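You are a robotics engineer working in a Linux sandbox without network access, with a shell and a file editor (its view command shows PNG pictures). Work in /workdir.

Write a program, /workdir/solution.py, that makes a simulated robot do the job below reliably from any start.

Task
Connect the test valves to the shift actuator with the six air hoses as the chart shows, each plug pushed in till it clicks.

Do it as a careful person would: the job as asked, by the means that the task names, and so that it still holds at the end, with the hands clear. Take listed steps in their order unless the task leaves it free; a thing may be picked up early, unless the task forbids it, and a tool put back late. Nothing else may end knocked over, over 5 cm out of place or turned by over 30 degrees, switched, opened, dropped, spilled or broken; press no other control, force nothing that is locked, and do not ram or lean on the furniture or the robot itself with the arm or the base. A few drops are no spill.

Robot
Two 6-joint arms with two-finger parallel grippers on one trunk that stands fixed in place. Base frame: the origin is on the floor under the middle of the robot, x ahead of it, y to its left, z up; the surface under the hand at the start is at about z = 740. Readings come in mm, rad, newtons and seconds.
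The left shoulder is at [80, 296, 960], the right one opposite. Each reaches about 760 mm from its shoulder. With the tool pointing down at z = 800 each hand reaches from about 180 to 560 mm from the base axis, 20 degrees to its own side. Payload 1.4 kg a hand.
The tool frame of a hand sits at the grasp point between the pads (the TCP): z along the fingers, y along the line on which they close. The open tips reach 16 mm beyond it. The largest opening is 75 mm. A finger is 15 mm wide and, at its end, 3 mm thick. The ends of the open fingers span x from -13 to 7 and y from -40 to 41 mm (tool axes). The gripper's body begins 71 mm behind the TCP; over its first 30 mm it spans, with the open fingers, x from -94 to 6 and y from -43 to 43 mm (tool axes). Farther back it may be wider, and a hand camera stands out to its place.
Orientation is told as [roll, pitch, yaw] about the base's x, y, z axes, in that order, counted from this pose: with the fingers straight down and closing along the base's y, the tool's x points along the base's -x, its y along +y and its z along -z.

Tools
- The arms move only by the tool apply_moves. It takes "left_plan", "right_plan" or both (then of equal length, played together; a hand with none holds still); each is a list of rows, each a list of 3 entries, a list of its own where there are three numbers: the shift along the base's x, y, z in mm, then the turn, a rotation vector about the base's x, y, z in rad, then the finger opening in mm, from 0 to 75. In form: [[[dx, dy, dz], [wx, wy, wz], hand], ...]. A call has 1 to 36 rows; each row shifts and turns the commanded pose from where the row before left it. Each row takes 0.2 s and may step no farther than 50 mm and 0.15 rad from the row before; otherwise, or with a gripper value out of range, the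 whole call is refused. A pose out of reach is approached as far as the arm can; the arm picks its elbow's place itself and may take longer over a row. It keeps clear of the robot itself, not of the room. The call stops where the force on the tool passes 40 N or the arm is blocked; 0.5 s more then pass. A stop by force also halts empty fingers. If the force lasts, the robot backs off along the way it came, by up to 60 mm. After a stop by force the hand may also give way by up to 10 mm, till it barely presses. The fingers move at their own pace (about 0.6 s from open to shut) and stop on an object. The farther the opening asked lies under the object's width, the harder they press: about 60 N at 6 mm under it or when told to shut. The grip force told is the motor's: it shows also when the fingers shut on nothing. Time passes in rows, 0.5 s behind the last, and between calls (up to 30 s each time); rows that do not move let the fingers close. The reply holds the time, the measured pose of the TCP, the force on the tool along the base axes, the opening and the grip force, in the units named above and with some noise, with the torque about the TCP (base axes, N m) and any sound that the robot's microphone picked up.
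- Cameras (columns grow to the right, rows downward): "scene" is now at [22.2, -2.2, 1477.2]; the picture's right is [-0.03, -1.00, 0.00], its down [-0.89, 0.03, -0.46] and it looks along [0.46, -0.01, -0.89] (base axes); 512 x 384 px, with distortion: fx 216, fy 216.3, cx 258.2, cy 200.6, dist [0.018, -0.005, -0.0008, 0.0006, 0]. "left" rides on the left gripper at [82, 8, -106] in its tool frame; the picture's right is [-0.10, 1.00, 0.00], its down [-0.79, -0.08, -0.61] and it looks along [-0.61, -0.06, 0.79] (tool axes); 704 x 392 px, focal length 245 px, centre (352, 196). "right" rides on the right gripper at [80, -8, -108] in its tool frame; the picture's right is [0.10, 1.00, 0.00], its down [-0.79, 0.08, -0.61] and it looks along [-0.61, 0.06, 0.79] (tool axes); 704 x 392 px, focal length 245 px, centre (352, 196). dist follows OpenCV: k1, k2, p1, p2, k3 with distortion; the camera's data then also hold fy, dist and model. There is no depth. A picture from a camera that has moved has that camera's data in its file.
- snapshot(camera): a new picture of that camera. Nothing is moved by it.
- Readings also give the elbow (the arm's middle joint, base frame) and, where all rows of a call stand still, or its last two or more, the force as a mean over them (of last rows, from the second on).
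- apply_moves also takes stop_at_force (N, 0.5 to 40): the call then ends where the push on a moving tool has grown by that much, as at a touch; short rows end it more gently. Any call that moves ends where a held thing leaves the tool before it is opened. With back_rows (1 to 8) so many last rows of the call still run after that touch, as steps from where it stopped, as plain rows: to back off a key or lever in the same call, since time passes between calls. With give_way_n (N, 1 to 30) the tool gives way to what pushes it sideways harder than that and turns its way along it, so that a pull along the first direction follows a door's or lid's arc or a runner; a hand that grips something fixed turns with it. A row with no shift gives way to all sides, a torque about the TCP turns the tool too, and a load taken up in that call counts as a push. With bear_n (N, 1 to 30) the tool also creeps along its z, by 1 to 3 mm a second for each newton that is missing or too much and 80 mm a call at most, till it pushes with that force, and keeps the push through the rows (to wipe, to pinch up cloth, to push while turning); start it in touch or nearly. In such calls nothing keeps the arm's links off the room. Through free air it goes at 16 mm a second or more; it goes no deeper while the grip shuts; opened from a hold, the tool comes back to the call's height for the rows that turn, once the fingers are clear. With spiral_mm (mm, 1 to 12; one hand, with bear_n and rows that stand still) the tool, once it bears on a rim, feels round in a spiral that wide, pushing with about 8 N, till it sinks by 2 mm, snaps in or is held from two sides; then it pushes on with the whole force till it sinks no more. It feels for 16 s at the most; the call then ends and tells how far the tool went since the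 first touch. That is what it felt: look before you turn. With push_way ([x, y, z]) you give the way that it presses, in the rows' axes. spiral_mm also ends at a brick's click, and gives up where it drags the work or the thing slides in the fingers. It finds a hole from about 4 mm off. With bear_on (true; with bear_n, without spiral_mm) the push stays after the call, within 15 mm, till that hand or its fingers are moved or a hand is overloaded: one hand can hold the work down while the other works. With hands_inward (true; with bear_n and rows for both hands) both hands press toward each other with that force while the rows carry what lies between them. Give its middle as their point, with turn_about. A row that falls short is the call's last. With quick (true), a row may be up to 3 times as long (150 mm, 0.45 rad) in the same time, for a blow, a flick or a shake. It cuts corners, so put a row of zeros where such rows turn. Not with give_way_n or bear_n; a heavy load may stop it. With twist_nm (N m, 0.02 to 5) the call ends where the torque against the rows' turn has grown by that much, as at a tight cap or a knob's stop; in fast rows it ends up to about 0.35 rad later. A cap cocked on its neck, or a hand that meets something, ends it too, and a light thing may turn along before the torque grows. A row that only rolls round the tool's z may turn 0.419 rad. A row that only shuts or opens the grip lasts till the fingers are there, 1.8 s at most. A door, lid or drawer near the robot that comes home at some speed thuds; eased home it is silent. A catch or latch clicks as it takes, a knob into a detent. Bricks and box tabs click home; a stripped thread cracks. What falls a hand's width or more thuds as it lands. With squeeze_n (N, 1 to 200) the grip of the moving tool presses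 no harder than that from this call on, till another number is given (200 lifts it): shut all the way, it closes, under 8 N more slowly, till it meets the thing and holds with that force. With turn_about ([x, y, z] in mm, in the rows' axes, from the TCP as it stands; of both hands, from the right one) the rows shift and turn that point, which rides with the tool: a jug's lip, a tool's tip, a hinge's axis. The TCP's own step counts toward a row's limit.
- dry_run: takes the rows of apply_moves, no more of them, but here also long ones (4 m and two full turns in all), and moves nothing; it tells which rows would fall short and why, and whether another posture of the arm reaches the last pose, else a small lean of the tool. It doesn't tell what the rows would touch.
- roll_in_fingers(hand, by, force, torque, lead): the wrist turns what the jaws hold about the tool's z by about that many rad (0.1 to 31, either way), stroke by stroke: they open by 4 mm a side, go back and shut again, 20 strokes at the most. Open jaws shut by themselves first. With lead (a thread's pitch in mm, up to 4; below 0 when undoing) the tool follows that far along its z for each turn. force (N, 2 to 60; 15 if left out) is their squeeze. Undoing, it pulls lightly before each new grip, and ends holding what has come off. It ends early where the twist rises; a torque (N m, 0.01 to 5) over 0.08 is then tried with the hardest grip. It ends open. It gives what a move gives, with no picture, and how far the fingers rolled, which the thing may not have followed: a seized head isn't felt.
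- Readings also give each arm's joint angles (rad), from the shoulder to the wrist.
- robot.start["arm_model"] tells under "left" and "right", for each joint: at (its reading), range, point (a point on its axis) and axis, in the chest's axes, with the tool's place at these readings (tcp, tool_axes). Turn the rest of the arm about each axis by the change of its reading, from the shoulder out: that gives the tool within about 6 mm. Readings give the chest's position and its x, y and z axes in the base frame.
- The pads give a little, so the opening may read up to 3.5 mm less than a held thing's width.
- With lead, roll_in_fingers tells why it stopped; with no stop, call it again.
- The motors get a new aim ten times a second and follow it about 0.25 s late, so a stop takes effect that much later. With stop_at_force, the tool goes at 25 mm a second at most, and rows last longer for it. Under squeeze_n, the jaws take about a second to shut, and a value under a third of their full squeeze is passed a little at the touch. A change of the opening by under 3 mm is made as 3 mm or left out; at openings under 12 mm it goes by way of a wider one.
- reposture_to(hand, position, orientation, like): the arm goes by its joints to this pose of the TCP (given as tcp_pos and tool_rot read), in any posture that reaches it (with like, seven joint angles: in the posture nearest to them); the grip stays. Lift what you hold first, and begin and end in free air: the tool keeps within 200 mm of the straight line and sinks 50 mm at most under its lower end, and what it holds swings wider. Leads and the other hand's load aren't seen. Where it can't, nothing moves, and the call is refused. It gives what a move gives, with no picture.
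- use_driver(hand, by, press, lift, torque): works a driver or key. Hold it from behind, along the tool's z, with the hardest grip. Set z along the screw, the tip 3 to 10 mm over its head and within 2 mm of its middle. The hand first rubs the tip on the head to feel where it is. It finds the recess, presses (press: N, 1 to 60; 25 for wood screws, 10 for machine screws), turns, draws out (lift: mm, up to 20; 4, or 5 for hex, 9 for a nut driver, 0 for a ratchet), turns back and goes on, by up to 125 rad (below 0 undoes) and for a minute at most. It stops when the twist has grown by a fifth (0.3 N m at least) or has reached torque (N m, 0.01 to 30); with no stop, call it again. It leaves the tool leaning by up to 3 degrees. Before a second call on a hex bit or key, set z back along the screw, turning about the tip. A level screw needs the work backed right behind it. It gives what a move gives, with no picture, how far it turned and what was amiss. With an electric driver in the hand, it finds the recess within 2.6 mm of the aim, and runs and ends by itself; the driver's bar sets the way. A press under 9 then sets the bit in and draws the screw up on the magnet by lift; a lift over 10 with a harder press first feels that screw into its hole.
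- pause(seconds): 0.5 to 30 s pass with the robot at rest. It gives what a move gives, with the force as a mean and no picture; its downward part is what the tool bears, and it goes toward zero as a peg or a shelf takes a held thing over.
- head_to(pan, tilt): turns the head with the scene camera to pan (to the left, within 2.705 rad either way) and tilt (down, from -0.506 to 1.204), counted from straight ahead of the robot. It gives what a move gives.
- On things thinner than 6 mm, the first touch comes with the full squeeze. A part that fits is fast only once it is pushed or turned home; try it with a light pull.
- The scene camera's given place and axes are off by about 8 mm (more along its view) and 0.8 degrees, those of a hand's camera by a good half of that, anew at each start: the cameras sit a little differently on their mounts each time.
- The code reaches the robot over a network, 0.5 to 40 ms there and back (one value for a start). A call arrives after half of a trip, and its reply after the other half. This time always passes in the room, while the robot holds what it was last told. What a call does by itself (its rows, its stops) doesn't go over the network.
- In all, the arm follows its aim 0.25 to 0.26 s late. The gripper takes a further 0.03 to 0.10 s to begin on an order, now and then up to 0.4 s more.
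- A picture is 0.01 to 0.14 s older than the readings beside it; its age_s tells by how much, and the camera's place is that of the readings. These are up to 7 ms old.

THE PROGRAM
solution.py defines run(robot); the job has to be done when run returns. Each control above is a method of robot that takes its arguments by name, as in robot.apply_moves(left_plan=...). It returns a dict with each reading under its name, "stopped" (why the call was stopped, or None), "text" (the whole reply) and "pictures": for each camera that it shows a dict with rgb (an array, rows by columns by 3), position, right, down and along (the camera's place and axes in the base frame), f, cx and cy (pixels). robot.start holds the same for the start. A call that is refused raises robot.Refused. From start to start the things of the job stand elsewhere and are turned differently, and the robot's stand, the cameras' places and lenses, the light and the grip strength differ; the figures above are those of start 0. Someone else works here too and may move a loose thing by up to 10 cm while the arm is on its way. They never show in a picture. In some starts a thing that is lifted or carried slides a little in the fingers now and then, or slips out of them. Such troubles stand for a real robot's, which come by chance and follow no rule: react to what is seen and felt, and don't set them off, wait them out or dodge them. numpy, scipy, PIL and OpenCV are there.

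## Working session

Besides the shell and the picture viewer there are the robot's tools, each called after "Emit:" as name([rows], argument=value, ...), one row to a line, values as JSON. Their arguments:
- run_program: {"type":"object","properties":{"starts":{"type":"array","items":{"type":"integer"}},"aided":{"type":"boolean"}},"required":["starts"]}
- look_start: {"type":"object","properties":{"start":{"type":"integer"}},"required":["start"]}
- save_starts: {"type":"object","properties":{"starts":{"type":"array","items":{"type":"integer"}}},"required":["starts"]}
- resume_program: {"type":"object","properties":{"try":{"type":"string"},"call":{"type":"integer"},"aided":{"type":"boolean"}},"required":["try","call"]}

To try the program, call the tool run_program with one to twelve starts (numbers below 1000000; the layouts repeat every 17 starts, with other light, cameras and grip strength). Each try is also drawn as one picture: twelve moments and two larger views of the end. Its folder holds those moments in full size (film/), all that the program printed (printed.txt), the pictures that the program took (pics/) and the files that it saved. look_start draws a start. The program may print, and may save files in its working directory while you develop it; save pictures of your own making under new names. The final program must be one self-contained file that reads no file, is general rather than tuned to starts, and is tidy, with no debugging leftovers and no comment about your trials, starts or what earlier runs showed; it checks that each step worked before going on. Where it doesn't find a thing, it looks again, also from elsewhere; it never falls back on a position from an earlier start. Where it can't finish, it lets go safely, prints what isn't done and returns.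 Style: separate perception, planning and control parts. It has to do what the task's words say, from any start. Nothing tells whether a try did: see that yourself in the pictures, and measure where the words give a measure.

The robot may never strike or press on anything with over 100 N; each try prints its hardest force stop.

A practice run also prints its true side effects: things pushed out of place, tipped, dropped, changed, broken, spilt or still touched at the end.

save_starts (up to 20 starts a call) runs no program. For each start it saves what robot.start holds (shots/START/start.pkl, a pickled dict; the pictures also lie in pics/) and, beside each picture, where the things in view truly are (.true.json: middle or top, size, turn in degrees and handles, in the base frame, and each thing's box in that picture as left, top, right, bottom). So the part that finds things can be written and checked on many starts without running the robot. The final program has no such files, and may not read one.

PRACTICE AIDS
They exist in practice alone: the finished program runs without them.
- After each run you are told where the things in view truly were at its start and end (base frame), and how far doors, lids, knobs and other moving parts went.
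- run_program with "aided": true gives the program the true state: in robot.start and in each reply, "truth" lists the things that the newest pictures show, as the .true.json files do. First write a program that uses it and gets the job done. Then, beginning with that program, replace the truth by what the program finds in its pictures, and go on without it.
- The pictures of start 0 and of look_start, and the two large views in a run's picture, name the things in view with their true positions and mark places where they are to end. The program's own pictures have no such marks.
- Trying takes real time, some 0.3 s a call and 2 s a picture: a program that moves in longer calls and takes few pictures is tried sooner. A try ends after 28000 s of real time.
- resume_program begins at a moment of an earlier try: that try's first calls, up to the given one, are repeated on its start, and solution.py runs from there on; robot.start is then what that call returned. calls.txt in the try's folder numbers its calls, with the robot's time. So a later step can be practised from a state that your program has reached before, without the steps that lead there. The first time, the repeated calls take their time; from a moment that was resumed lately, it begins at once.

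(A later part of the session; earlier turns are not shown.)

```bash
cd /workdir && cat src/d_plan.py src/e_arm.py
```

```text
# ======================================================================================
# Planning
# ======================================================================================

HOSE_LENGTH = 410.0
PUSHING_PITCH = 0.55


def ramp(value, low, high):
    return min(max((value - low) / (high - low), 0.0), 1.0)


class Grasp(NamedTuple):
    """How the fingers take a plug: raised by `pitch`, and turned from its axis by `skew`, which closing takes out."""
    pitch: float
    skew: float = 0.0
    backward: bool = False

    def tool(self, plug, back=0.0):
        """The tool pose on the plug, or `back` mm before it."""
        grip = tool_at((-2 - 12 * np.tan(self.pitch), 0, 12), self.pitch) @ pose(point=(0, 0, -back))
        return plug @ pose(turn([0, 0, self.skew + np.pi * self.backward])) @ grip


PUSHING_GRASPS = [Grasp(PUSHING_PITCH, skew) for skew in (0, 0.25, -0.25)]
CARRYING_GRASPS = [Grasp(PUSHING_PITCH), Grasp(0.3), Grasp(0.0), Grasp(0.0, backward=True)]
CARRYING_GRASPS += [Grasp(pitch, skew) for skew in (0.25, -0.25, 0.5, -0.5) for pitch in (0.3, 0.0)]


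def landings(clutter):
    """Offsets in a plug's frame at which shut fingers can come down past the hoses round it, the best first;
    none where open fingers have room."""
    x, y = PLUG_AROUND[..., 0], PLUG_AROUND[..., 1]

    def blocked(along, across, half_width):
        return clutter[(np.abs(x - along - 2) < 14) & (np.abs(y - across) < half_width)].mean()

    if blocked(0, 0, 19) < 0.02:
        return []
    offsets = [(along, across) for along in (0, 12, -12, 22, -22, 33, -33) for across in (0, 11, -11)]
    return sorted(offsets, key=lambda at: 300 * blocked(*at, 7) + 100 * blocked(at[0], 0, 8) + abs(at[0]) + abs(at[1]))


def flank(clutter):
    """The side of a plug, 1 for its left or -1, against which another hose lies; 0 if there is none."""
    x, y = PLUG_AROUND[..., 0], PLUG_AROUND[..., 1]
    left, right = (clutter[(np.abs(x - 2) < 16) & (np.abs(y - 11 * side) < 5)].mean() for side in (1, -1))
    return np.sign(left - right) * (abs(left - right) > 0.08)


class Place(NamedTuple):
    """Where a plug is, seen from above. A hose is a pair of places."""
    x: float
    y: float
    heading: float = 0.0
    seated: bool = False


class Move(NamedTuple):
    hose: int
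    end: int
    place: Place


# Places for laying a plug aside: close before the faces, inside the bows of fitted hoses, or behind these bows.
SPARE_PLACES = [Place(-58, y) for y in range(-410, 411, 20)] + [Place(-175, y) for y in range(-360, 361, 60)]


@cache
def course(hose):
    """Points on the table along which a hose lies: a bow between its plugs that takes up its length."""
    share = np.linspace(0, 1, 48)[:, None]
    weights = np.hstack([(1 - share) ** 3, 3 * share * (1 - share) ** 2, 3 * share ** 2 * (1 - share), share ** 3])
    tails = -np.array([(np.cos(end.heading), np.sin(end.heading)) for end in hose])
    roots = np.array([end[:2] for end in hose]) + 19 * tails
    inward = (roots[::-1] - roots) * 0.25 * ramp(math.dist(*roots), 100, 300)
    bows = np.array([weights @ [roots[0], *(roots + inward + bulge * tails), roots[1]] for bulge in range(20, 300, 14)])
    return bows[np.abs(np.linalg.norm(np.diff(bows, axis=1), axis=2).sum(1) - HOSE_LENGTH).argmin()]


@cache
def covering(hose, place):
    """From 0 to 1, how likely the hose comes down on a plug at this place."""
    return ramp(np.linalg.norm(course(hose) - place[:2], axis=1).min(), 40, 15)


@cache
def crowding(hose, place):
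    """From 0 to 1, how much a hose's plugs, and its ends that stand off their sockets, hinder fingers at this place."""
    gaps = [math.dist(end[:2], place[:2]) for end in hose]
    gaps += [np.linalg.norm(part - place[:2], axis=1).min()
             for end, part in zip(hose, (course(hose)[:7], course(hose)[-7:])) if end.seated]
    return ramp(min(gaps), 38, 18)


@cache
def crossing(one, other):
    return np.linalg.norm(course(one)[::2, None] - course(other)[::2], axis=-1).min() < 14


def loose_ends(hose):
    return sum(not end.seated for end in hose)


def passes_mate(start, place, mate):
    return (start.y - mate.y) * (place.y - mate.y) < 0


class Layout(NamedTuple):
    """All hoses, and for each covered plug (hose, end, the hose on it, how likely that is)."""
    hoses: tuple
    covers: frozenset

    def settled(self, move):
        """The move's place, with the heading at which the springy hose leaves a plug lying there."""
        if move.place.seated:
            return move.place
        offset = move.place.y - self.hoses[move.hose][1 - move.end].y
        return move.place._replace(heading=math.copysign(0.3 * round(3 * ramp(abs(offset), 70, 330)), offset))

    def _hindrance(self, number, end, place):
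        """How hard it is to get the fingers round one end of a hose at this place."""
        crowded = [crowding(hose, place) for other, hose in enumerate(self.hoses) if other != number]
        return max(*crowded, ramp(math.dist(place[:2], self.hoses[number][1 - end][:2]), 45, 25))

    def after(self, move):
        """The trouble that a move makes, and the layout that follows."""
        number, end, place = move.hose, move.end, self.settled(move)
        before = self.hoses[number]
        start, mate = before[end], before[1 - end]
        span, side = math.dist(place[:2], mate[:2]), math.copysign(1, mate.y - place.y)
        trouble = 3 * self._hindrance(number, end, start)
        trouble += 3 * sum(cover[3] for cover in self.covers if cover[:2] == (number, end))
        if not place.seated:
            trouble += 1 + 3 * self._hindrance(number, end, place) + 10 * ramp(span, 330, 380)
            trouble += 10 * ramp(math.dist(start[:2], place[:2]), 45, 25)
            trouble += ramp(place.x, -60, -170) * (0.3 + 3 * ramp(abs(place.y - mate.y), 220, 100))
        if passes_mate(start, place, mate):
            trouble += 0.4 if mate.seated else 3
        if not mate.seated:
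            trouble += ramp(span, 120, 400) + ramp(span, 60, 30)
            if span > 370:
                mate = Place(-100, place.y + 355 * side, 1.3 * side)
            elif span > 220:
                mate = mate._replace(heading=0.8 * side)
        hose = (place, mate) if end == 0 else (mate, place)
        travel = ramp(math.dist(start[:2], place[:2]), 50, 250)
        covers = {cover for cover in self.covers if cover[2] != number and cover[:2] != (number, end)}
        for other, ends in enumerate(self.hoses):
            if other != number and loose_ends(ends):
                trouble += 0.15 * loose_ends(ends) ** 2 * (travel * crossing(before, ends) + crossing(hose, ends))
                covers.update((other, index, number, covering(hose, plug))
                              for index, plug in enumerate(ends) if not plug.seated and covering(hose, plug))
        return trouble, Layout(self.hoses[:number] + (hose,) + self.hoses[number + 1:], frozenset(covers))


@dataclass
class Step:
    """One plug is taken up and brought to `target`: into a socket, or else to a better place on the table."""
    sighting: Sighting
    hand: str
    grasp: Grasp
    target: np.ndarray
    socket: float | None
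    over_mate: bool
    misses: int


class Planner:
    """Finds an order in which no fitted hose comes to cover a loose plug, with few plugs laid aside first."""

    ROUNDS = 500

    def __init__(self, chart, arms):
        self.chart, self.arms = chart, arms
        self.misses, self.failures, self.plan = Counter(), Counter(), []
        self.chance = random.Random(0)

    @cache
    def _takes(self, hand, grasp, place):
        return all(self.arms[hand].reaches(grasp.tool(lying_at(place, place.heading), back)) for back in (0, 55))

    @cache
    def _roll(self, hand, socket):
        """How far this hand has to lean over to push a plug into the socket, or None if it can't."""
        rolls = (-SIDE[hand] * roll for roll in (0.0, 0.15, 0.3))
        return next((roll for roll in rolls
                     if self.arms[hand].reaches(Grasp(PUSHING_PITCH).tool(seated_at(socket, roll)), 0.95)), None)

    @cache
    def _grasp(self, hand, start, place):
        """How awkward a move is for this hand, and the grasp for it."""
        across = 0.002 * max(0, -SIDE[hand] * start.y, -SIDE[hand] * place.y)
        if not place.seated:
            for grasp in CARRYING_GRASPS:
                if self._takes(hand, grasp, start) and self._takes(hand, grasp._replace(skew=0.0), place):
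                    return across + abs(grasp.skew), grasp
        elif self._roll(hand, place.y) is not None:
            for grasp in PUSHING_GRASPS:
                if self._takes(hand, grasp, start):
                    return across + 2 * abs(grasp.skew) + 1.5 * abs(self._roll(hand, place.y)), grasp
        return 20.0, None

    def _hand(self, start, place):
        """How awkward a move is for the better hand, and that hand."""
        return min((self._grasp(hand, start, place)[0] + 0.6 * place.seated * self.failures[hand, place.y], hand)
                   for hand in HANDS)

    def _cost(self, layout, plan, limit, known):
        """The trouble that a whole plan makes; counting ends once it passes `limit`."""
        cost = 0.8 * ramp(self.misses[plan[0].hose], 0, 2)
        for move in plan:
            if (layout, move) not in known:
                start = layout.hoses[move.hose][move.end]
                trouble, result = layout.after(move)
                known[layout, move] = np.inf if start.seated else trouble + self._hand(start, layout.settled(move))[0], result
            trouble, layout = known[layout, move]
            cost += trouble
            if cost > limit:
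                break
        return cost

    def _varied(self, plan):
        """The plan with one move put elsewhere, a plug laid aside more, less or differently, or two ends swapped."""
        plan, choose, kind = list(plan), self.chance.choice, self.chance.random()
        index = choose(range(len(plan)))
        move = plan[index]
        if kind < 0.35:
            plan.insert(choose(range(len(plan))), plan.pop(index))
        elif kind < 0.45:
            own = [other for other in plan if other.hose == move.hose]
            plan = [other for other in plan if other.hose != move.hose]
            if kind < 0.4 and len({other.end for other in own}) == 2:
                own = [other._replace(end=1 - other.end) for other in own if other.place.seated]
                self.chance.shuffle(own)
            index = choose((index, choose(range(len(plan) + 1))))
            plan[index:index] = own
        elif move.place.seated:
            plan.insert(choose(range(index + 1)), move._replace(place=choose(SPARE_PLACES)))
        else:
            plan[index:index + 1] = [move._replace(place=choose(SPARE_PLACES))] * (kind < 0.8)
        return plan

    def _improved(self, layout, plan):
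        """The cheapest plan that is met with while this one is varied, at first freely, then more and more strictly."""
        known = {}
        best = cost, plan = self._cost(layout, plan, np.inf, known), plan
        for slack in np.geomspace(0.6, 0.05, self.ROUNDS * len(plan)):
            trial, limit = self._varied(plan), cost + slack * self.chance.expovariate(1)
            if (trial_cost := self._cost(layout, trial, limit, known)) < limit:
                cost, plan = trial_cost, trial
                best = min(best, (cost, plan))
        return best

    def _survey(self, loose, seated):
        """The layout, the sighting for each loose (hose, end), and the moves that bring these straight to sockets."""
        hoses, sightings, moves = [], {}, []
        for number, (colour, sockets) in enumerate(self.chart.items()):
            own = sorted((sighting for sighting in loose if sighting.colour == colour), key=lambda s: -s.plug[1, 3])
            free = [y for y in sockets if y not in seated]
            if len(own) == 1:
                free.sort(key=lambda y: abs(y - own[0].plug[1, 3]))
            places = {y: Place(SEATED_X, y, 0, True) for y in sockets}
            for y, sighting in zip(free, own):
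                moves.append(Move(number, sockets.index(y), places[y]))
                sightings[moves[-1][:2]] = sighting
                places[y] = Place(*sighting.plug[:2, 3].round().tolist(), round(heading_of(sighting.plug), 2))
            places.update({y: Place(-250, places[sum(sockets) - y].y + math.copysign(80, y)) for y in free[len(own):]})
            hoses.append(tuple(places.values()))
        covers = frozenset((*end, list(self.chart).index(sighting.cover), 1.0)
                           for end, sighting in sightings.items() if sighting.cover)
        return Layout(tuple(hoses), covers), sightings, moves

    def _finishing(self, sighting):
        """The step that pushes home a plug which stands in its socket."""
        place, self.move = Place(SEATED_X, sighting.socket, 0, True), None
        hand = min((hand for hand in HANDS if self._roll(hand, place.y) is not None), key=lambda hand: -SIDE[hand] * place.y)
        return Step(sighting, hand, Grasp(PUSHING_PITCH), seated_at(place.y, self._roll(hand, place.y)), place.y, False, 0)

    def next_step(self, loose, seated):
        """The first step of the best plan for these plugs that are not home yet, or None if there is none."""
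        for sighting in loose:
            if sighting.socket is not None:
                return self._finishing(sighting)
        layout, sightings, direct = self._survey(loose, seated)
        if not direct:
            return None
        direct.sort(key=lambda move: abs(move.place.y - layout.hoses[move.hose][move.end].y))
        kept = [move if move[:2] in sightings else move._replace(end=1 - move.end) for move in self.plan]
        fits = {move.place for move in kept if move.place.seated} == {move.place for move in direct}
        cost, self.plan = self._improved(layout, kept if fits else direct)
        note("plan", float(cost), " ".join(f"{list(self.chart)[n][0].upper()}{'lr'[e]}{'' if p.seated else '~' if p.x > -100 else '_'}{p.y:.0f}" for n, e, p in self.plan))  #dev
        for move in self.plan:
            hose, place = layout.hoses[move.hose], layout.settled(move)
            hand = self._hand(hose[move.end], place)[1]
            grasp = self._grasp(hand, hose[move.end], place)[1]
            if grasp:
                self.move = move
                target = seated_at(place.y, self._roll(hand, place.y)) if place.seated else lying_at(place, place.heading)
                return Step(sightings[move[:2]], hand, grasp, target, place.y if place.seated else None,
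                            passes_mate(hose[move.end], place, hose[1 - move.end]), self.misses[move.hose])
        return None

    def record(self, step, worked):
        hose = list(self.chart).index(step.sighting.colour)
        if worked:
            self.plan = [move for move in self.plan if move is not self.move and not (move.place.seated and move.place.y == step.socket)]
            self.misses[hose] = 0
        else:
            self.misses[hose] += 1
            self.failures[step.hand, step.socket] += 1

# ======================================================================================
# Control
# ======================================================================================

class Linkage:
    """Forward and inverse kinematics of one arm."""

    JOINTS = [0, 1, 3, 4, 5, 6]

    def __init__(self, model, chest):
        self.rest, self.limits, points, axes = (np.array(model[key], float)[self.JOINTS]
                                                for key in ("at", "range", "point", "axis"))
        self.points = carry(chest, points)
        self.axes = np.array([chest[:3, :3] @ unit(axis) for axis in axes])
        self.tool = chest @ pose(Rotation.from_matrix(np.array(model["tool_axes"]).T).as_matrix(), model["tcp"])

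    def _links(self, joints):
        links = [np.eye(4)]
        for point, axis, angle in zip(self.points, self.axes, joints - self.rest):
            rotation = turn(axis * angle)
            links.append(links[-1] @ pose(rotation, point - rotation @ point))
        return links

    def forward(self, joints):
        return self._links(joints)[-1] @ self.tool

    def jacobian(self, joints):
        links = self._links(joints)
        axes = np.array([link[:3, :3] @ axis for link, axis in zip(links, self.axes)])
        points = np.array([carry(link, point) for link, point in zip(links, self.points)])
        return np.vstack([np.cross(axes, (links[-1] @ self.tool)[:3, 3] - points).T, axes.T])

    def solve(self, tool, start):
        """The joints near `start` that give this tool pose, or None."""
        joints, weights = np.array(start, float), np.repeat([0.004, 1.0], 3)
        for _ in range(40):
            error = step_between(self.forward(joints), tool) * weights
            if np.abs(error).max() < 2e-5:
                return joints
            slopes = self.jacobian(joints) * weights[:, None]
            change = np.linalg.solve(slopes.T @ slopes + 1e-5 * np.eye(6), slopes.T @ error)
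            joints += change / max(1.0, np.abs(change).max() / 0.35)
        return None

    def room(self, joints):
        """How far the joints are from the nearest end of their ranges."""
        return np.min([joints - self.limits[:, 0], self.limits[:, 1] - joints])

    def within(self, joints):
        return np.clip(joints, self.limits[:, 0] + 0.06, self.limits[:, 1] - 0.06)


class Calibration:
    """Learns from fixes on the socket faces where a hand's camera truly is at given joint readings."""

    SPREAD = np.r_[[0.035] * 6, 15, 15, 3, 0.03, [1.0] * 3, [0.008] * 3]
    SCATTER = np.diag(np.repeat([0.8, 0.003], 3) ** 2)

    def __init__(self, linkage, rig, mount):
        self.linkage, self.rough_rig, self.rough_mount = linkage, rig, mount
        self.views, self.rest = [], np.zeros(6)
        self._use(np.zeros(16))

    def _use(self, values):
        self.values, self.offsets = values, values[:6]
        self.base = inverse(nudged(self.rough_rig, np.r_[values[6:9], 0, 0, values[9]]))
        self.mount = nudged(self.rough_mount, values[10:])

    def _modelled(self, joints):
        return self.base @ self.linkage.forward(joints + self.offsets)

    def tool(self, joints):
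        return nudged(self._modelled(joints), self.rest)

    def joints_for(self, tool, near):
        joints = self.linkage.solve(inverse(self.base) @ nudged(tool, -self.rest), near + self.offsets)
        return None if joints is None else joints - self.offsets

    def learn(self, joints, fix):
        """Refits the model, with this fix in the place of older ones from nearly the same posture."""
        scatter = np.linalg.inv(fix.information + np.diag(np.repeat([30.0, 0.2], 3) ** -2)) + self.SCATTER
        self.views = [view for view in self.views if np.abs(view[0] - joints).max() > 0.15][-15:]
        self.views.append((joints, fix.camera, np.linalg.cholesky(np.linalg.inv(scatter)).T))

        def misfit(values):
            self._use(values)
            return np.concatenate([weight @ step_between(self._modelled(at) @ self.mount, camera)
                                   for at, camera, weight in self.views])

        self._use(robust_fit(misfit, self.values, self.SPREAD, 3.0, np.zeros(16), 4)[0])

    def follow(self, joints, fix):
        """Takes up what the model leaves over at this posture."""
        self.rest = step_between(self._modelled(joints), fix.camera @ inverse(self.mount))


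class Halted(Exception):
    """A move was stopped before its end or could not be planned."""


class Arm:
    """One arm with its gripper and camera. Tool poses are true ones, in the rig's frame once that is known."""

    STIFFNESS = np.array([80, 80, 80, 10, 10, 10]) * 1e3
    FRICTION = np.array([7, 21, 14, 16, 10.5, 8.5]) * 1e-3

    def __init__(self, robot, hand, tracker):
        start = robot.start
        self.robot, self.hand, self.tracker = robot, hand, tracker
        self.linkage = Linkage(start["arm_model"][hand], pose(np.array(start["chest axes"]).T, start["chest position"]))
        self.refer_to(np.eye(4))
        self.aim = self._read(start)
        self.opening, self.leaning, self.clicks, self.fix = 75.0, np.zeros(6), 0, None

    def refer_to(self, rig):
        self.calibration = Calibration(self.linkage, rig, nominal_mount(self.hand))

    @property
    def tool(self):
        return self.calibration.tool(self.joints)

    def _read(self, reply):
        axes = Rotation.from_euler("xyz", reply[self.hand + "_tool_rot"]).as_matrix() @ TOOL_DOWN
        reading = pose(axes, reply[self.hand + "_tcp_pos"])
        joints = np.array(reply[self.hand + "_joint angles"])[Linkage.JOINTS]
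        exact = self.linkage.solve(reading, joints)
        self.joints = joints if exact is None else exact
        self.width = reply[self.hand + "_gripper_width"]
        self.force = np.array(reply[self.hand + "_ft_force"])
        return reading

    def _send(self, aims):
        """Leads the commanded pose through these poses, one row each."""
        rows = []
        for aim in aims:
            step = step_between(self.aim, aim)
            count = int(max(np.linalg.norm(step[:3]) / 49, np.linalg.norm(step[3:]) / 0.148)) + 1
            rows += [[(step[:3] / count).tolist(), (step[3:] / count).tolist(), float(self.opening)]] * count
            self.aim = aim
        for first in range(0, len(rows), 36):
            try:
                reply = self.robot.apply_moves(**{self.hand + "_plan": rows[first:first + 36]})
            except self.robot.Refused as refusal:
                raise Halted(str(refusal)) from refusal
            reading = self._read(reply)
            self.clicks += "snap" in reply["text"]
            LOG.append(("go", self.hand, self.aim, self.joints, reply))  #dev
            if reply["stopped"]:
                self.aim, self.leaning = reading, np.zeros(6)
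                raise Halted(reply["stopped"])

    def reaches(self, tool, bend=0.6):
        """Whether the arm gets to this pose with room in its joints, its elbow bent this much,
        and the hand and its camera clear of the robot's body."""
        point, camera = carry(inverse(self.calibration.base) @ tool, [(0, 0, 0), self.calibration.mount[:3, 3]])
        if point[0] < 240 or camera[0] < 200 and camera[2] < 877:
            return False
        joints = self.calibration.joints_for(tool, self.linkage.rest)
        return joints is not None and self.linkage.room(joints) > 0.08 and joints[2] > bend

    def _joints_for(self, tool):
        joints = self.calibration.joints_for(tool, self.joints)
        if joints is None:
            raise Halted("a pose is out of reach")
        return self.linkage.within(joints)

    def _aim_at(self, joints, before):
        """The joint aims that bring the joints from `before` to these readings against their friction."""
        self.leaning = np.clip(self.leaning + (joints - before) / 0.0015, -1, 1)
        return joints + self.leaning * self.FRICTION

    def _travel(self, way, free):
        """Leads the joints through these readings. After a free move, the commanded pose is reckoned anew
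        from where they came to rest, which takes up any load."""
        way = np.array([self.joints, *way])
        aims = [self._aim_at(joints, before) for before, joints in zip(way, way[1:])]
        self._send([self.linkage.forward(aim) for aim in aims + aims[-1:]])
        if free:
            lag = aims[-1] - self.joints
            steady = (self.leaning * np.diff(way[-6:], axis=0) > 0).all(0)
            LOG.append(("land", self.hand, way[-1], self.joints, way[0], steady, self.leaning, lag))  #dev
            lag = np.clip(lag + 0.6 * steady * (self.leaning * self.FRICTION - lag), -1.2 * self.FRICTION, 1.2 * self.FRICTION)
            self.leaning = np.clip(lag / self.FRICTION, -1, 1)
            self.aim = self.linkage.forward(self.joints + lag)

    def move(self, *tools, pace=40.0, free=True):
        """Goes straight from pose to pose, `pace` mm a row, easing out. `free` tells that nothing is to be touched."""
        way, start = [self.joints], self.tool
        for tool in tools:
            step = step_between(start, tool)
            length = max(np.linalg.norm(step[:3]), 300 * np.linalg.norm(step[3:]), 0.1)
            left, stride = [0.0], 1.5 if tool is tools[-1] else pace
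            while left[0] + stride < length:
                left, stride = [left[0] + stride, *left], min(2.4 * stride, pace)
            for distance in left:
                joints = self.calibration.joints_for(nudged(start, (1 - distance / length) * step), way[-1])
                if joints is not None:
                    way.append(self.linkage.within(joints))
            start = tool
        if joints is None:
            raise Halted("a pose is out of reach")
        self._travel(way[1:], free)

    def approach(self, tool, direction):
        """Comes to a pose by a short run-up in which every joint moves, so that its friction is known."""
        goal = self._joints_for(tool)
        run = goal - self._joints_for(shifted(tool, *(-6 * direction)))
        run = np.copysign(np.maximum(np.abs(run), 0.5 * self.FRICTION), run)
        self._travel([goal - share * run for share in (1, 1, 0.7, 0.45, 0.25, 0.1, 0)], True)
        note("approach", step_between(self.tool, tool)[:3], (goal - self.joints) * 1e3)  #dev

    def press(self, tool, at, forces):
        """Aims so far beyond this pose that the point `at` pushes along x with one force after the other."""
        joints = self._joints_for(tool)
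        wrench = np.r_[1, 0, 0, np.cross(at - tool[:3, 3], [1, 0, 0])]
        give = self.linkage.jacobian(joints + self.calibration.offsets).T @ wrench / self.STIFFNESS
        aim = self._aim_at(joints, self.joints)
        self._send([self.linkage.forward(self.linkage.within(aim + force * give)) for force in forces])

    def grip(self, opening):
        self.opening = opening
        self._send([self.aim] * 3)

    def look(self, learn=True, fix=True):
        """Takes a picture, and sets the arm's own pose right by the socket faces where they show."""
        reply = self.robot.snapshot(camera=self.hand)
        picture, calibration = Picture(reply["pictures"][self.hand]), self.calibration
        expected = self.tool @ calibration.mount
        self.fix = fix = self.tracker.locate(picture, expected, len(calibration.views) >= 3) if fix else None
        if fix:
            if learn:
                calibration.learn(self.joints, fix)
            calibration.follow(self.joints, fix)
        LOG.append(("snap", self.hand, reply, self.joints, expected, fix, self.tool @ calibration.mount, calibration.mount))  #dev
        self.truth = reply.get("truth")  #dev
        note("look", len(LOG), fix and (fix.marks, step_between(expected, fix.camera) * DEG))  #dev
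        return PlugSight(picture, self.tool @ calibration.mount)
```

```bash
cd /workdir && cat src/f_hand.py src/g_job.py
```

```text
class Hand(Arm):
    """An arm that handles plugs. `held` is the pose of the plug in its fingers, in the tool frame."""

    OPEN = 25.0
    HIGH, NEAR, ASIDE, LOW = LOOKOUTS = (((-210, 270, 265), 0.15), ((-130, 160, 225), 0.05),
                                         ((-170, 450, 245), 0.1), ((-150, 160, 150), 0.45))
    REAR = ((-250, 240, 270), 0.0)
    TRIES = ((0, 0), (0, 0.6), (0, -1.0), (1.1, 0.5), (-1.1, 0.5), (0, 1.8))

    def __init__(self, robot, hand, tracker):
        super().__init__(robot, hand, tracker)
        self.colour, self.held, self.gripped = None, None, None

    @property
    def plug(self):
        return self.tool @ self.held

    def go_to(self, point, pitch, yaw=0.0):
        """Goes to a pose that is given as for the left hand."""
        tool = tool_at(np.multiply(point, (1, SIDE[self.hand], 1)), pitch, yaw * SIDE[self.hand])
        if apart(self.tool, tool) > 25:
            self.move(tool, pace=48)

    def calibrate(self):
        """Looks at the socket faces from several sides to learn where the hand truly is."""
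        pictures = []
        for view in (((-115, 190, 190), 0.15), ((-65, 250, 130), 0.6, -0.3), ((-65, 120, 120), 0.6, 0.1),
                     self.LOW, ((-90, 200, 150), 0.4, -0.2)):
            self.go_to(*view)
            pictures.append(self.look().picture)
            if len(self.calibration.views) >= 3:
                break
        mount = find_mount(self.hand, pictures)
        if mount is not None:
            self.calibration.rough_mount = mount
        self.look()
        if len(self.calibration.views) < 2:
            raise Halted("the sockets don't show")

    def _find_again(self, sighting, grasp, misses):
        """The plug as seen from close above it, and the clutter round it."""
        above = grasp._replace(pitch=min(grasp.pitch, 0.25)).tool(sighting.plug)
        views = (shifted(above, y=SIDE[self.hand] * aside, z=77) for aside in (0, 40, 80))
        self.move(next(filter(self.reaches, views), grasp.tool(sighting.plug, 55)), pace=48)
        sight = self.look()
        if sighting.socket is None:
            seen = sight.find_lying(sighting.colour, sighting.plug[:3, 3])
        else:
            seen = filter(None, [sight.in_socket(sighting.colour, sighting.socket)])
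        nearest = min(seen, key=lambda other: apart(other.plug, sighting.plug), default=None)
        if nearest is None or apart(nearest.plug, sighting.plug) > 25:
            if misses < 2:
                raise Halted("the plug is no longer where it was")
            nearest = sighting
        clutter = sight.clutter(sighting.colour, nearest.plug) & (sighting.socket is None)
        note("hover", float(nearest.score), "cover", nearest.cover, landings(clutter)[:3], flank(clutter), step_between(sighting.plug, nearest.plug) * DEG, self.error(sighting.colour, nearest.plug))  #dev
        return nearest, clutter

    def _aim_at_plug(self, sighting, grasp):
        """The plug as seen from right before the fingers, which tells its height beside them best."""
        if sighting.cover or not grasp.pitch:
            return sighting.plug
        score, plug = self.look(fix=self.fix is not None).close_up(sighting.colour, sighting.plug, (8, 9))
        note("near", float(score), step_between(sighting.plug, plug) * DEG, self.error(sighting.colour, plug), "tool", step_between(grasp.tool(plug, 26), self.tool) * DEG)  #dev
        return shifted(sighting.plug, *step_between(sighting.plug, plug)[:3]) if score > 0.45 else sighting.plug

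    def _part_hoses(self, plug, grasp, along, across):
        """Brings the shut fingers down at an offset from the plug, then over its axis, and pushes hoses off by opening."""
        opening, self.opening = self.opening, 0
        landing, over = (plug @ pose(point=(along, y, 0)) for y in (across, 0))
        self.move(grasp.tool(landing, 60), pace=20)
        self.move(grasp.tool(landing, 19), *[grasp.tool(over, 19)] * bool(across), pace=10)
        self.grip(opening)

    def _descend(self, plug, grasp, along):
        """Takes the open fingers down `along` mm ahead of their place on the plug, and slides them there."""
        grip, landing = grasp.tool(plug), plug @ pose(point=(along, 0, 0))
        self.move(grasp.tool(landing, 14), grasp.tool(landing), *[grip] * bool(along), pace=8)
        if self.tool[2, 3] > grip[2, 3] + 1.5 or apart(self.tool, grip) > 4:
            self.move(grip, free=False)
        note("down", along, step_between(np.eye(4), inverse(grip) @ self.tool) * DEG)  #dev
        if self.tool[2, 3] > grip[2, 3] + 5:
            raise Halted("something is in the fingers' way")

    def _draw_aside(self, plug, grasp, along, across):
        """Nips the plug above a hose that lies against it, and moves it off that hose. Returns its new pose."""
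        opening, moved = self.opening, plug @ pose(point=(0, across, 0))
        self._descend(shifted(plug, z=3), grasp, along)
        self.grip(12)
        self.move(grasp.tool(shifted(moved, z=3)), pace=6)
        self.grip(opening)
        return moved

    def pick(self, sighting, grasp, misses):
        """Takes a plug up. After misses the fingers come down at other places in turn."""
        self.opening = self.OPEN + 16 * abs(grasp.skew)
        sighting, clutter = self._find_again(sighting, grasp, misses)
        along = 0
        if offsets := landings(clutter):
            along, across = offsets[misses % 4]
            self._part_hoses(sighting.plug, grasp, along, across)
        else:
            self.move(grasp.tool(sighting.plug, 55), grasp.tool(sighting.plug, 26), pace=20)
        plug = self._aim_at_plug(sighting, grasp)
        if flank(clutter) and not sighting.cover:
            plug, along = self._draw_aside(plug, grasp, along, -11 * flank(clutter)), 0
        self._descend(plug, grasp, along)
        self.grip(0)
        note("width", self.width)  #dev
        if not 13 < self.width < 16.5:
            raise Halted("the fingers did not close on the plug alone")
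        self.colour = sighting.colour
        self.held = self.gripped = self._centred(inverse(self.tool) @ plug)
        if along < 0:
            self.move(self._holding(self.plug @ pose(point=(-25, 0, 3))), pace=12, free=False)

    @staticmethod
    def _centred(held):
        """The pose that closed fingers give a plug: midway between them and square to their faces."""
        axis = unit(held[:3, 0] * [1, 0, 1])
        across = np.array([0, np.sign(held[1, 1]), 0])
        return pose(np.array([axis, across, np.cross(axis, across)]).T, held[:3, 3] * [1, 0, 1])

    def _watch(self, trust=1.0, learn=True):
        """Looks how the plug sits in the fingers and returns where its tip is. The less `trust` there is in how
        it was gripped, the sooner a tilt or a slide along its axis is believed."""
        sight, expected = self.look(learn), self.tool @ self.gripped
        score, plug = sight.close_up(self.colour, expected, (6, 16), free=True)
        slide, _, _, _, tilt, _ = step_between(np.eye(4), inverse(expected) @ plug)
        adopt = score > 0.5 and abs(slide) < 11 and max(abs(slide) / 6, abs(tilt) / 0.1) > trust
        if adopt:
            self.gripped = self._centred(inverse(self.tool) @ plug)
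        free = np.array([score * 10, slide, tilt * 57.3])  #dev
        score, plug = sight.close_up(self.colour, self.tool @ self.gripped, (6, 12))
        note("held", float(score), "tip", carry(plug, [31, 0, 0]), "axis", plug[1:3, 0] * 57.3, "grip", (inverse(plug) @ self.tool)[:3, 3], self.error(self.colour, plug), "F", self.force, self.width, self.clicks, "free", free, "ADOPT" * int(adopt))  #dev
        if self.width < 13 or score < 0.4:
            raise Halted("the plug has slipped in the fingers")
        self.held = inverse(self.tool) @ plug
        return carry(plug, [PLUG_TIP, 0, 0])

    def _depth(self, seat, trust=1.0, learn=False):
        """How deep the stem seems to be in the socket."""
        tip = self._watch(trust, learn)
        return tip[0] if math.dist(tip[1:], seat[1:3, 3]) < 4 else min(tip[0], 0)

    def _holding(self, plug):
        """The tool pose that gives the held plug this pose, rolled as the fingers have it."""
        axis = self.held[:3, 0]
        across = unit([0, np.sign(self.held[1, 1]), 0] - axis * axis[1] * np.sign(self.held[1, 1]))
        return plug @ inverse(pose(np.array([axis, across, np.cross(axis, across)]).T, self.held[:3, 3]))

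    def _carry(self, end, over_mate=False):
        """Brings the plug to a pose from above. It goes low, so that its hose lifts no other one,
        but high over the other end of its own hose, which else would loop."""
        start, height = self.plug, 170 if over_mate else 66
        step = step_between(start, end)
        way = [nudged(start, share * step) for share in (0, 0.45, 0.9)]
        for plug, z in zip(way, (height, height, min(height, 110))):
            plug[:3, 3] = min(plug[0, 3], -65), plug[1, 3], z
        self.move(*map(self._holding, [*way, end]), pace=28)

    def lay_down(self, spot, over_mate=False):
        self._carry(shifted(spot, z=12), over_mate)
        self.move(self._holding(shifted(spot, z=2)), pace=8, free=False)
        self.let_go()

    def let_go(self):
        self.grip(self.OPEN + 3)
        self.held = None
        self.move(shifted(self.tool, x=-20 if self.tool[0, 3] > -100 else 0, z=60), pace=25)

    def bring_before(self, seat, over_mate):
        self._carry(shifted(seat, x=-STEM - 16, z=8), over_mate)

    def _enter(self, seat, offset, trust):
        """Leads the tip along the camera's line of sight to the hole, where an error in depth does no harm,
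        and pushes lightly. Returns how deep the stem seems to be in."""
        touching = shifted(seat, -STEM, *offset)
        hole = carry(touching, [PLUG_TIP, 0, 0])
        sight = unit(hole - (self._holding(touching) @ self.calibration.mount)[:3, 3])
        for _ in range(3):
            self.approach(self._holding(shifted(touching, *(-4.5 * sight))), sight)
            miss = np.cross(hole - self._watch(trust), sight)
            if np.linalg.norm(miss) < 1.3 and abs(self.plug[2, 0]) < 0.06:
                break
        self.move(*(self._holding(shifted(touching, *way)) for way in (sight, 1.5 * sight + [3, 0, 0])), pace=2, free=False)
        note("touch", offset, miss, carry(self.plug, [31, 0, 0]))  #dev
        self.press(self._holding(shifted(seat, -3)), hole, (3, 6, 8, 8))
        return self._depth(seat)

    def _push_home(self, seat, depth):
        """Pushes firmly and eases off again, with the plug level, then with its tail raised and lowered,
        till it clicks or turns out not to be in the hole."""
        hole = carry(seat, [PLUG_TIP - STEM, 0, 0])
        for tilt in (0.0, 0.04, -0.04):
            goal = shifted(seat, max(-2, depth + 4 - STEM))
            tool = self._holding(goal @ pose(turn([0, tilt, 0]), (0, 0, tilt * (PLUG_TIP - STEM))))
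            with suppress(Halted):
                self.press(tool, hole, (12, 16, 19, 22, 24, 26, 26, 22, 18, 14, 10, 5, 0))
            note("pushed", tilt, self.force, self.clicks)  #dev
            if self.clicks or (depth := self._depth(seat)) < 4.5:
                break

    def _draw_out(self, seat):
        self.press(self._holding(shifted(seat, -STEM - 6)), carry(seat, [PLUG_TIP - STEM, 0, 0]), (0, -3, -6, -6, -3, 0))
        self.move(self._holding(shifted(seat, -STEM - 10)), pace=4)

    def plug_in(self, seat):
        """Brings the held plug home, from before its socket or from part way in, and lets go."""
        depth, rounds = self._depth(seat, learn=True), 0
        for offset, trust in zip(self.TRIES, (1, 0.8, 0.5, 0.5, 0.5, 0.5)):
            if depth < 2.5:
                depth = self._enter(seat, offset, trust)
            if depth >= 2.5 and not self.clicks:
                self._push_home(seat, depth)
                rounds += 1
                if not self.clicks:
                    self._draw_out(seat)
                    depth = self._depth(seat, trust / 2, learn=True)
            if self.clicks:
                return self.let_go()
            if rounds == 3:
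                break
        self.move(self._holding(shifted(seat, x=-STEM - 10)), pace=4, free=False)
        raise Halted("the plug did not go in")

    def error(self, colour, plug):  #dev
        true = true_plugs(self.truth, colour)  #dev
        return step_between(min(true, key=lambda t: apart(t, plug)), plug) * DEG if true else None  #dev


class Job:
    """The whole task: look, plan one step, do it, and look again."""

    STEPS = 22
    CHART_VIEWS = (((-65, 120, 275), 1.1, -0.1), ((-40, 20, 295), 1.1), ((-110, 200, 260), 1.15, -0.3),
                   ((-90, 90, 250), 1.1, -0.1))

    def __init__(self, robot):
        self.robot, tracker = robot, FaceTracker()
        self.hands = {hand: Hand(robot, hand, tracker) for hand in HANDS}
        self.chart, self.seated = {}, set()

    def _find_rig(self):
        """Finds the two blocks with the scene camera, if need be with the hands aside and the head turned."""
        rig = find_rig(Picture(self.robot.start["pictures"]["scene"]))
        if rig is None:
            for hand in self.hands.values():
                hand.go_to((300, 450, TABLE_Z + 260), 0)
        for pan in (0.0, 0.4, -0.4):
            if rig is None:
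                self.robot.head_to(pan=pan, tilt=1.05)
                rig = find_rig(Picture(self.robot.snapshot(camera="scene")["pictures"]["scene"]))
        if rig is None:
            raise Halted("the valves and the actuator don't show")
        return rig

    def _read_chart(self):
        """Reads the chart from one place after the other till two readings agree."""
        readings = []
        for view in self.CHART_VIEWS:
            for hand in reversed(self.hands.values()):
                hand.go_to(*view)
                chart = read_chart(hand.look(fix=False).picture)
                hand.go_to(*Hand.HIGH)
                if chart and chart in readings:
                    return chart
                readings.append(chart)
        raise Halted("the chart can't be read")

    def prepare(self):
        rig = self._find_rig()
        for hand in self.hands.values():
            hand.refer_to(rig)
        self.hands["right"].go_to(*Hand.HIGH)
        for hand in self.hands.values():
            hand.calibrate()
            hand.go_to(*Hand.HIGH)
        self.chart = self._read_chart()

    def _sights(self, lookout):
        for hand in self.hands.values():
            hand.go_to(*lookout)
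        return [hand.look() for hand in self.hands.values()]

    def _sightings(self, sight):
        """The plugs in one picture that are not known to be home."""
        standing = [sighting for colour, sockets in self.chart.items() for socket in set(sockets) - self.seated
                    if (sighting := sight.in_socket(colour, socket))]
        eye = sight.camera[:3, 3]
        seats = [plug[:3, 3] for plug in (*map(seated_at, self.seated), *(sighting.plug for sighting in standing))]
        shadows = [lying_at(eye + (seat - eye) * (eye[2] - PLUG_RADIUS) / (eye[2] - seat[2]), 0) for seat in seats]
        return standing + [sighting for colour, sockets in self.chart.items() if set(sockets) - self.seated
                           for sighting in sight.find_lying(colour)
                           if all(apart(sighting.plug, shadow) > 15 for shadow in shadows)]

    def _loose_plugs(self):
        """The plugs that are not home yet, looked for from one place after the other till all are found."""
        sightings = []
        self._sights(Hand.REAR)
        for lookout in Hand.LOOKOUTS:
            sightings = distinct(sightings + [s for sight in self._sights(lookout) for s in self._sightings(sight)])
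            loose = [sighting for colour, sockets in self.chart.items()
                     for sighting in [s for s in sightings if s.colour == colour][:len(set(sockets) - self.seated)]]
            note("loose", Hand.LOOKOUTS.index(lookout), [(s.colour, s.plug[:2, 3].round().astype(int).tolist(), round(heading_of(s.plug) * 57.3), round(float(s.score), 2), s.cover or s.socket) for s in sightings])  #dev
            if sum(sighting.score > 0.4 for sighting in loose) + len(self.seated) == 2 * len(self.chart):
                break
        return loose

    def _seen_home(self):
        """The sockets in which the right plug is seen to sit flush."""
        home = set()
        for lookout in (Hand.LOW, Hand.NEAR, Hand.HIGH):
            for sight in self._sights(lookout):
                seen = [sight.in_socket(colour, socket) for colour, sockets in self.chart.items() for socket in sockets]
                note("home", [s and (int(s.socket), round(float(s.score), 2), int(s.plug[0, 3] - SEATED_X)) for s in seen])  #dev
                home |= {sighting.socket for sighting in filter(None, seen) if sighting.plug[0, 3] > SEATED_X - 3}
            if len(home) == 2 * len(self.chart):
                break
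        return home

    def _make_room(self, step):
        """Takes the idle hand out of the way where the working one comes over to its side."""
        idle = self.hands[next(hand for hand in HANDS if hand != step.hand)]
        nearest = max(SIDE[idle.hand] * place[1, 3] for place in (step.sighting.plug, step.target))
        if abs(idle.tool[1, 3]) - nearest < 270:
            idle.go_to(*Hand.ASIDE)

    def _do(self, step):
        hand = self.hands[step.hand]
        self._make_room(step)
        hand.pick(step.sighting, step.grasp, step.misses)
        if step.socket is None:
            return hand.lay_down(step.target, step.over_mate)
        if step.sighting.socket is None:
            hand.bring_before(step.target, step.over_mate)
        hand.plug_in(step.target)

    def _recover(self, step):
        """Lays a plug that is still held back on the table, and frees the hand."""
        hand, (x, y) = self.hands[step.hand], step.sighting.plug[:2, 3]
        with suppress(Halted):
            if hand.held is not None and hand.width > 10 and not hand.clicks and hand.plug[0, 3] < -PLUG_TIP:
                return hand.lay_down(lying_at((min(x, -58), y), heading_of(step.sighting.plug)), step.over_mate)
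        with suppress(Halted):
            hand.let_go()

    def _try(self, step):
        """Does one step and tells whether it worked."""
        hand = self.hands[step.hand]
        note("STEP", step.hand, step.sighting.colour, step.sighting.plug[:2, 3], step.socket, step.target[:2, 3], tuple(step.grasp))  #dev
        LOG.append(("step", step.hand, step.sighting.colour, step.sighting.plug, step.socket, step.target))  #dev
        hand.clicks, worked = 0, True
        try:
            self._do(step)
        except Halted as trouble:
            note("TROUBLE", trouble)  #dev
            self._recover(step)
            worked = False
        if step.socket is not None and hand.clicks:
            self.seated.add(step.socket)
            worked = True
        with suppress(Halted):
            hand.go_to(*Hand.REAR)
        return worked

    def work(self):
        planner = Planner(self.chart, self.hands)
        for _ in range(self.STEPS):
            if len(self.seated) == 2 * len(self.chart):
                self.seated = self._seen_home()
                if len(self.seated) == 2 * len(self.chart):
                    break
            step = planner.next_step(self._loose_plugs(), self.seated)
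            if step is None:
                raise Halted("no plug shows that can be reached")
            planner.record(step, self._try(step))
        print(len(self.seated), "seated", dict(+planner.failures))  #dev

    def finish(self):
        """Takes the hands clear and tells what is left to do."""
        for hand in self.hands.values() if self.chart else ():
            with suppress(Halted):
                hand.go_to(*Hand.HIGH)
                hand.look()  #dev
        names = {y: f"valve {number}" for number, y in VALVES.items()} | {y: name for name, y in PORTS.items()}
        left_over = [name for y, name in names.items() if y not in self.seated]
        print("Not connected: " + ", ".join(left_over) if left_over else "All six hoses are connected.")


def run(robot):
    job = Job(robot)
    try:
        job.prepare()
        job.work()
    except Halted as trouble:
        print("Stopped:", trouble)
    finally:  #dev
        dump(robot)  #dev
    job.finish()
    dump(robot)  #dev
```

```bash
cd /workdir && cat dev/t59.py && cat dev/base.py && cat dev/t62.py && cat dev/devhead.py && ls runs | tail -30 && df -h /workdir | tail -1
```

```text
exec(open('/workdir/dev/base.py').read())
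S=pickle.load(open('dev/held3.pkl','rb'))
def errs(k,plug):
    t=carry(k['true'],[31,0,0]); e=carry(plug,[31,0,0])-t; u=unit(t-k['cam'][:3,3]); up=unit([0,0,1]-u*u[2])
    return e@u,e@np.cross(up,u),e@up,(plug[2,0]-k['true'][2,0])*57.3
def close(self,colour,expected,reach,spread,bias,pivot,tilts=np.arange(-0.16,0.41,0.08),pen=0.0):
    brass, paint = (np.maximum(self.rgb @ np.float32(TINTS[name]), 0) for name in ("brass", colour))
    shifts = grid(*(np.arange(-r, r + 1) for r in reach), 0).reshape(-1, 3)[:, :2]
    def tint(spots): return np.where(CLOSE_RIMS[:, :1] > 15, sample(brass, spots), sample(paint, spots))
    P=pose(point=pivot)
    def moved(step): return expected@P@nudged(np.eye(4),step[:6])@inverse(P)
    def best_shift(tilt):
        _, pixels, out = self._rims(moved(np.r_[0,0,0,0,tilt,0]))
        inside, outside = (tint((pixels + k * out)[:, None] + shifts) for k in (-1.5, 1.5))
        scores = np.clip((inside - outside) / (inside + outside + 20) / 0.4, -1, 1).mean(0)
        merits = scores + 0.5 * np.clip((inside - outside) / 150, -1, 1).mean(0)-pen*abs(tilt)
        return merits.max(), scores[merits.argmax()], shifts[merits.argmax()], tilt
    _, score, shift, tilt = max(map(best_shift,tilts),key=lambda f:f[0])
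    shift = shift / self.picture.focal * carry(inverse(self.camera), expected[:3, 3])[2]
    step=np.r_[expected[:3,:3].T@self.camera[:3,:2]@shift,0,tilt,0,0]
    for search in (2.5,2,1.5):
        points, pixels, out = self._rims(moved(step))
        steps = np.arange(-search - 1, search + 1.1, 0.5)
        tints = tint(pixels[:, None] + steps[:, None] * out[:, None])
        offsets, slopes = strongest_edges(steps, tints[:, :-2] - tints[:, 2:])
        edges=pixels+offsets[:,None]*out; noise=0.25+3/(slopes+.1)
        step,_=robust_fit(lambda s:(((self.picture.pixels(points,inverse(moved(s))@self.camera)-edges)*out).sum(1)+s[6])/noise,step,[*spread,bias],1.5,np.zeros(7),4)
    return score,moved(step),step
D=[]
for n,s in enumerate(S):
    for i,k in enumerate(s['looks'][:3]):
        if abs((inverse(k['tool']@s['prior'])@k['true'])[1,0])<.1: D.append((n,i,s,k,PlugSight.__new__(PlugSight)))
        else: continue
        g=D[-1][-1]; g.picture=pic_of(k['l']); g.camera=k['cam']; g.rgb=g.picture.rgb
np.set_printoptions(precision=2)
def rep(name,R):
    R=np.array(R); print(name,'med',np.median(R,0),'p80',np.percentile(abs(R),80,0),'p95',np.percentile(abs(R),95,0),'p99',np.percentile(abs(R),99,0))
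if __name__=='__main__':
  rep('old free',[errs(k,g.close_up(s['col'],k['tool']@s['prior'],(6,16),True)[1]) for n,i,s,k,g in D])
  for sp,b,pv in (([3,4,1.2,.001,.1,.02],.001,(0,0,0)),([3,4,1.2,.001,.1,.02],1,(0,0,0)),([3,4,1.2,.001,.1,.02],1,(15,0,10)),([2,4,.8,.001,.1,.02],1,(15,0,10)),([1,4,.5,.001,.1,.02],1,(15,0,10))):
    rep(f'{sp[0],sp[2],b,pv}',[errs(k,close(g,s['col'],k['tool']@s['prior'],(6,16),sp,b,pv)[1]) for n,i,s,k,g in D])
import pickle,json,time,glob,sys,os
for _f in sorted(glob.glob('/workdir/src/*.py')): exec(open(_f).read())
exec(open('/workdir/dev/devhead.py').read())
RIG0=pose(point=(515,0,740))
def load(f):
    j=json.load(open(f[:-4]+'.json')); j['rgb']=cv2.imread(f)[...,::-1]; return Picture(j)
def draw(pic,px,col=(255,0,255),r=30,s=6,c=None,im=None):
    c=np.round(px.mean(0) if c is None else c).astype(int)
    if im is None: im=cv2.resize(cv2.getRectSubPix(pic.rgb[...,::-1].copy(),(2*r+1,2*r+1),(float(c[0]),float(c[1]))),None,fx=s,fy=s,interpolation=cv2.INTER_CUBIC)
    for p in px: cv2.circle(im,tuple(int(v) for v in np.round((p-c+r+.5)*s-.5)),1,col,-1)
    return im
def tile(ims,cols,out,flip=True):
    ims=[i[::-1,::-1] if flip else i for i in ims]
    while len(ims)%cols: ims.append(ims[0]*0)
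    cv2.imwrite(out,np.vstack([np.hstack(ims[i:i+cols]) for i in range(0,len(ims),cols)]))

def read_log(run):
    st,log=pickle.load(open(f'/workdir/runs/{run}/log.pkl','rb')); return st,log
def pic_of(l):
    p=list(l[2]['pictures'].values())[0]; return Picture(dict(p,rgb=cv2.imdecode(p['rgb'],1)))

def cycles(run):
    """For each planning cycle the lookout snapshots (in pairs) and the step that followed."""
    st,log=read_log(run); out=[]; snaps=[]
    for a,b in zip(log,log[1:]):
        if a[0]==b[0]=='snap' and a[1]=='left' and b[1]=='right': snaps+=[a,b]
        if b[0]=='step' and snaps: out.append((snaps,b)); snaps=[]
    return out+([(snaps,None)] if len(snaps)>=4 else [])
# t62.py RUN:n,n ... : trails
exec(open('/workdir/dev/base.py').read())
S=1.5; X,Y=np.meshgrid(np.arange(30,-370,-S),np.arange(390,-390,-S),indexing='ij'); G=np.stack([X,Y,X*0+3],-1); ims=[]
BGR=dict(blue=(255,0,0),green=(0,160,0),red=(0,0,255),yellow=(0,255,255),white=(255,255,255),orange=(0,128,255))
px=lambda p:(int(round((390-p[1])/S)),int(round((30-p[0])/S)))
for a in sys.argv[1:]:
    run,ns=a.split(':'); C=cycles(run)
    for n in map(int,ns.split(',')):
        snaps=C[n][0][:4]; sights=[PlugSight(pic_of(l),l[6]) for l in snaps]; im=np.zeros(G.shape,np.uint8)
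        for k,s in zip(snaps,sights):
            q=s.picture.pixels(G,k[6]); m=s.picture.holds(q)&(Y*SIDE[k[1]]>=0); im[m]=sample(s.picture.rgb[...,::-1].copy(),q)[m]
        t=time.time(); o=Overview(sights); txt=[]; t1=time.time()
        for col in COLOURS:
          P=[x for x in distinct([x for s in sights[2:] for x in s.find_lying(col)]) if x.plug[0,3]<-20 or abs(x.plug[1,3])>280][:2]
          for x in P:
            T=o.trail(x); m=215 if len(P)==2 else 500
            for p,f in zip(T.points[:m:7],T.free[::7]): cv2.circle(im,px(p),1,(0,0,0) if f else (255,0,255),-1)
            for at,c in T.loads:
                if at<m: cv2.circle(im,px(T.points[int(at)]),8,BGR[c],1)
            txt.append(f'{col[0]}{len(T.points)}')
        cv2.putText(im,f'{run[9:]}.{n} '+' '.join(txt)+' %.1f %.1fs'%(t1-t,time.time()-t1),(4,260),0,.45,(0,255,255),1); ims.append(im)
tile(ims,3,'v/m.png',False)
import pickle as _pickle, time as _time
np.set_printoptions(suppress=True, linewidth=220, precision=1)
LOG = []
NOTES = []
DEG = np.array([1, 1, 1, 57.3, 57.3, 57.3])
def note(*a):
    t = next((l[4]["time_s"] for l in reversed(LOG) if l[0] == "go"), 0)
    NOTES.append("%6.1f " % t + " ".join("%.2f" % x if isinstance(x, float) else str(x) for x in a))
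def dump(robot):
    open("notes.txt", "w").write("\n".join(NOTES) + "\n")
    import dataclasses
    out = []
    for l in LOG:
        l = [dataclasses.asdict(x) if dataclasses.is_dataclass(x) else x for x in l]
        if l[0] == "snap":
            l[2] = dict(l[2], pictures={k: dict(p, rgb=cv2.imencode(".png", np.ascontiguousarray(p["rgb"]))[1]) for k, p in l[2]["pictures"].items()})
        out.append(l)
    _pickle.dump((robot.start, out), open("log.pkl", "wb"))
def extra(text):
    return [l for l in text.split("\n") if not l.startswith(("left", "right", "chest", "head", "time", "stops so"))]
def true_plugs(truth,col): return [pose(turn([0,0,np.radians(t['yaw']+90)])@turn([0,np.radians(90-t['tilt']),0]),np.array(t['centre'])-[515,0,740])@pose(point=(-10,0,0)) for t in truth or () if t['name']==col+' hose plug']
021_start0
022_start0
023_start0
024_start0
025_start0
026_start2
026_start4
026_start5
026_start9
027_start2
028_start5
029_start0
029_start1
029_start10
029_start11
029_start12
029_start2
029_start3
029_start4
029_start6
029_start7
029_start8
029_start9
030_start13
030_start14
030_start15
030_start16
030_start3
030_start8
031_start7
/dev/vda        252G  9.7G   72G  12% /
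```

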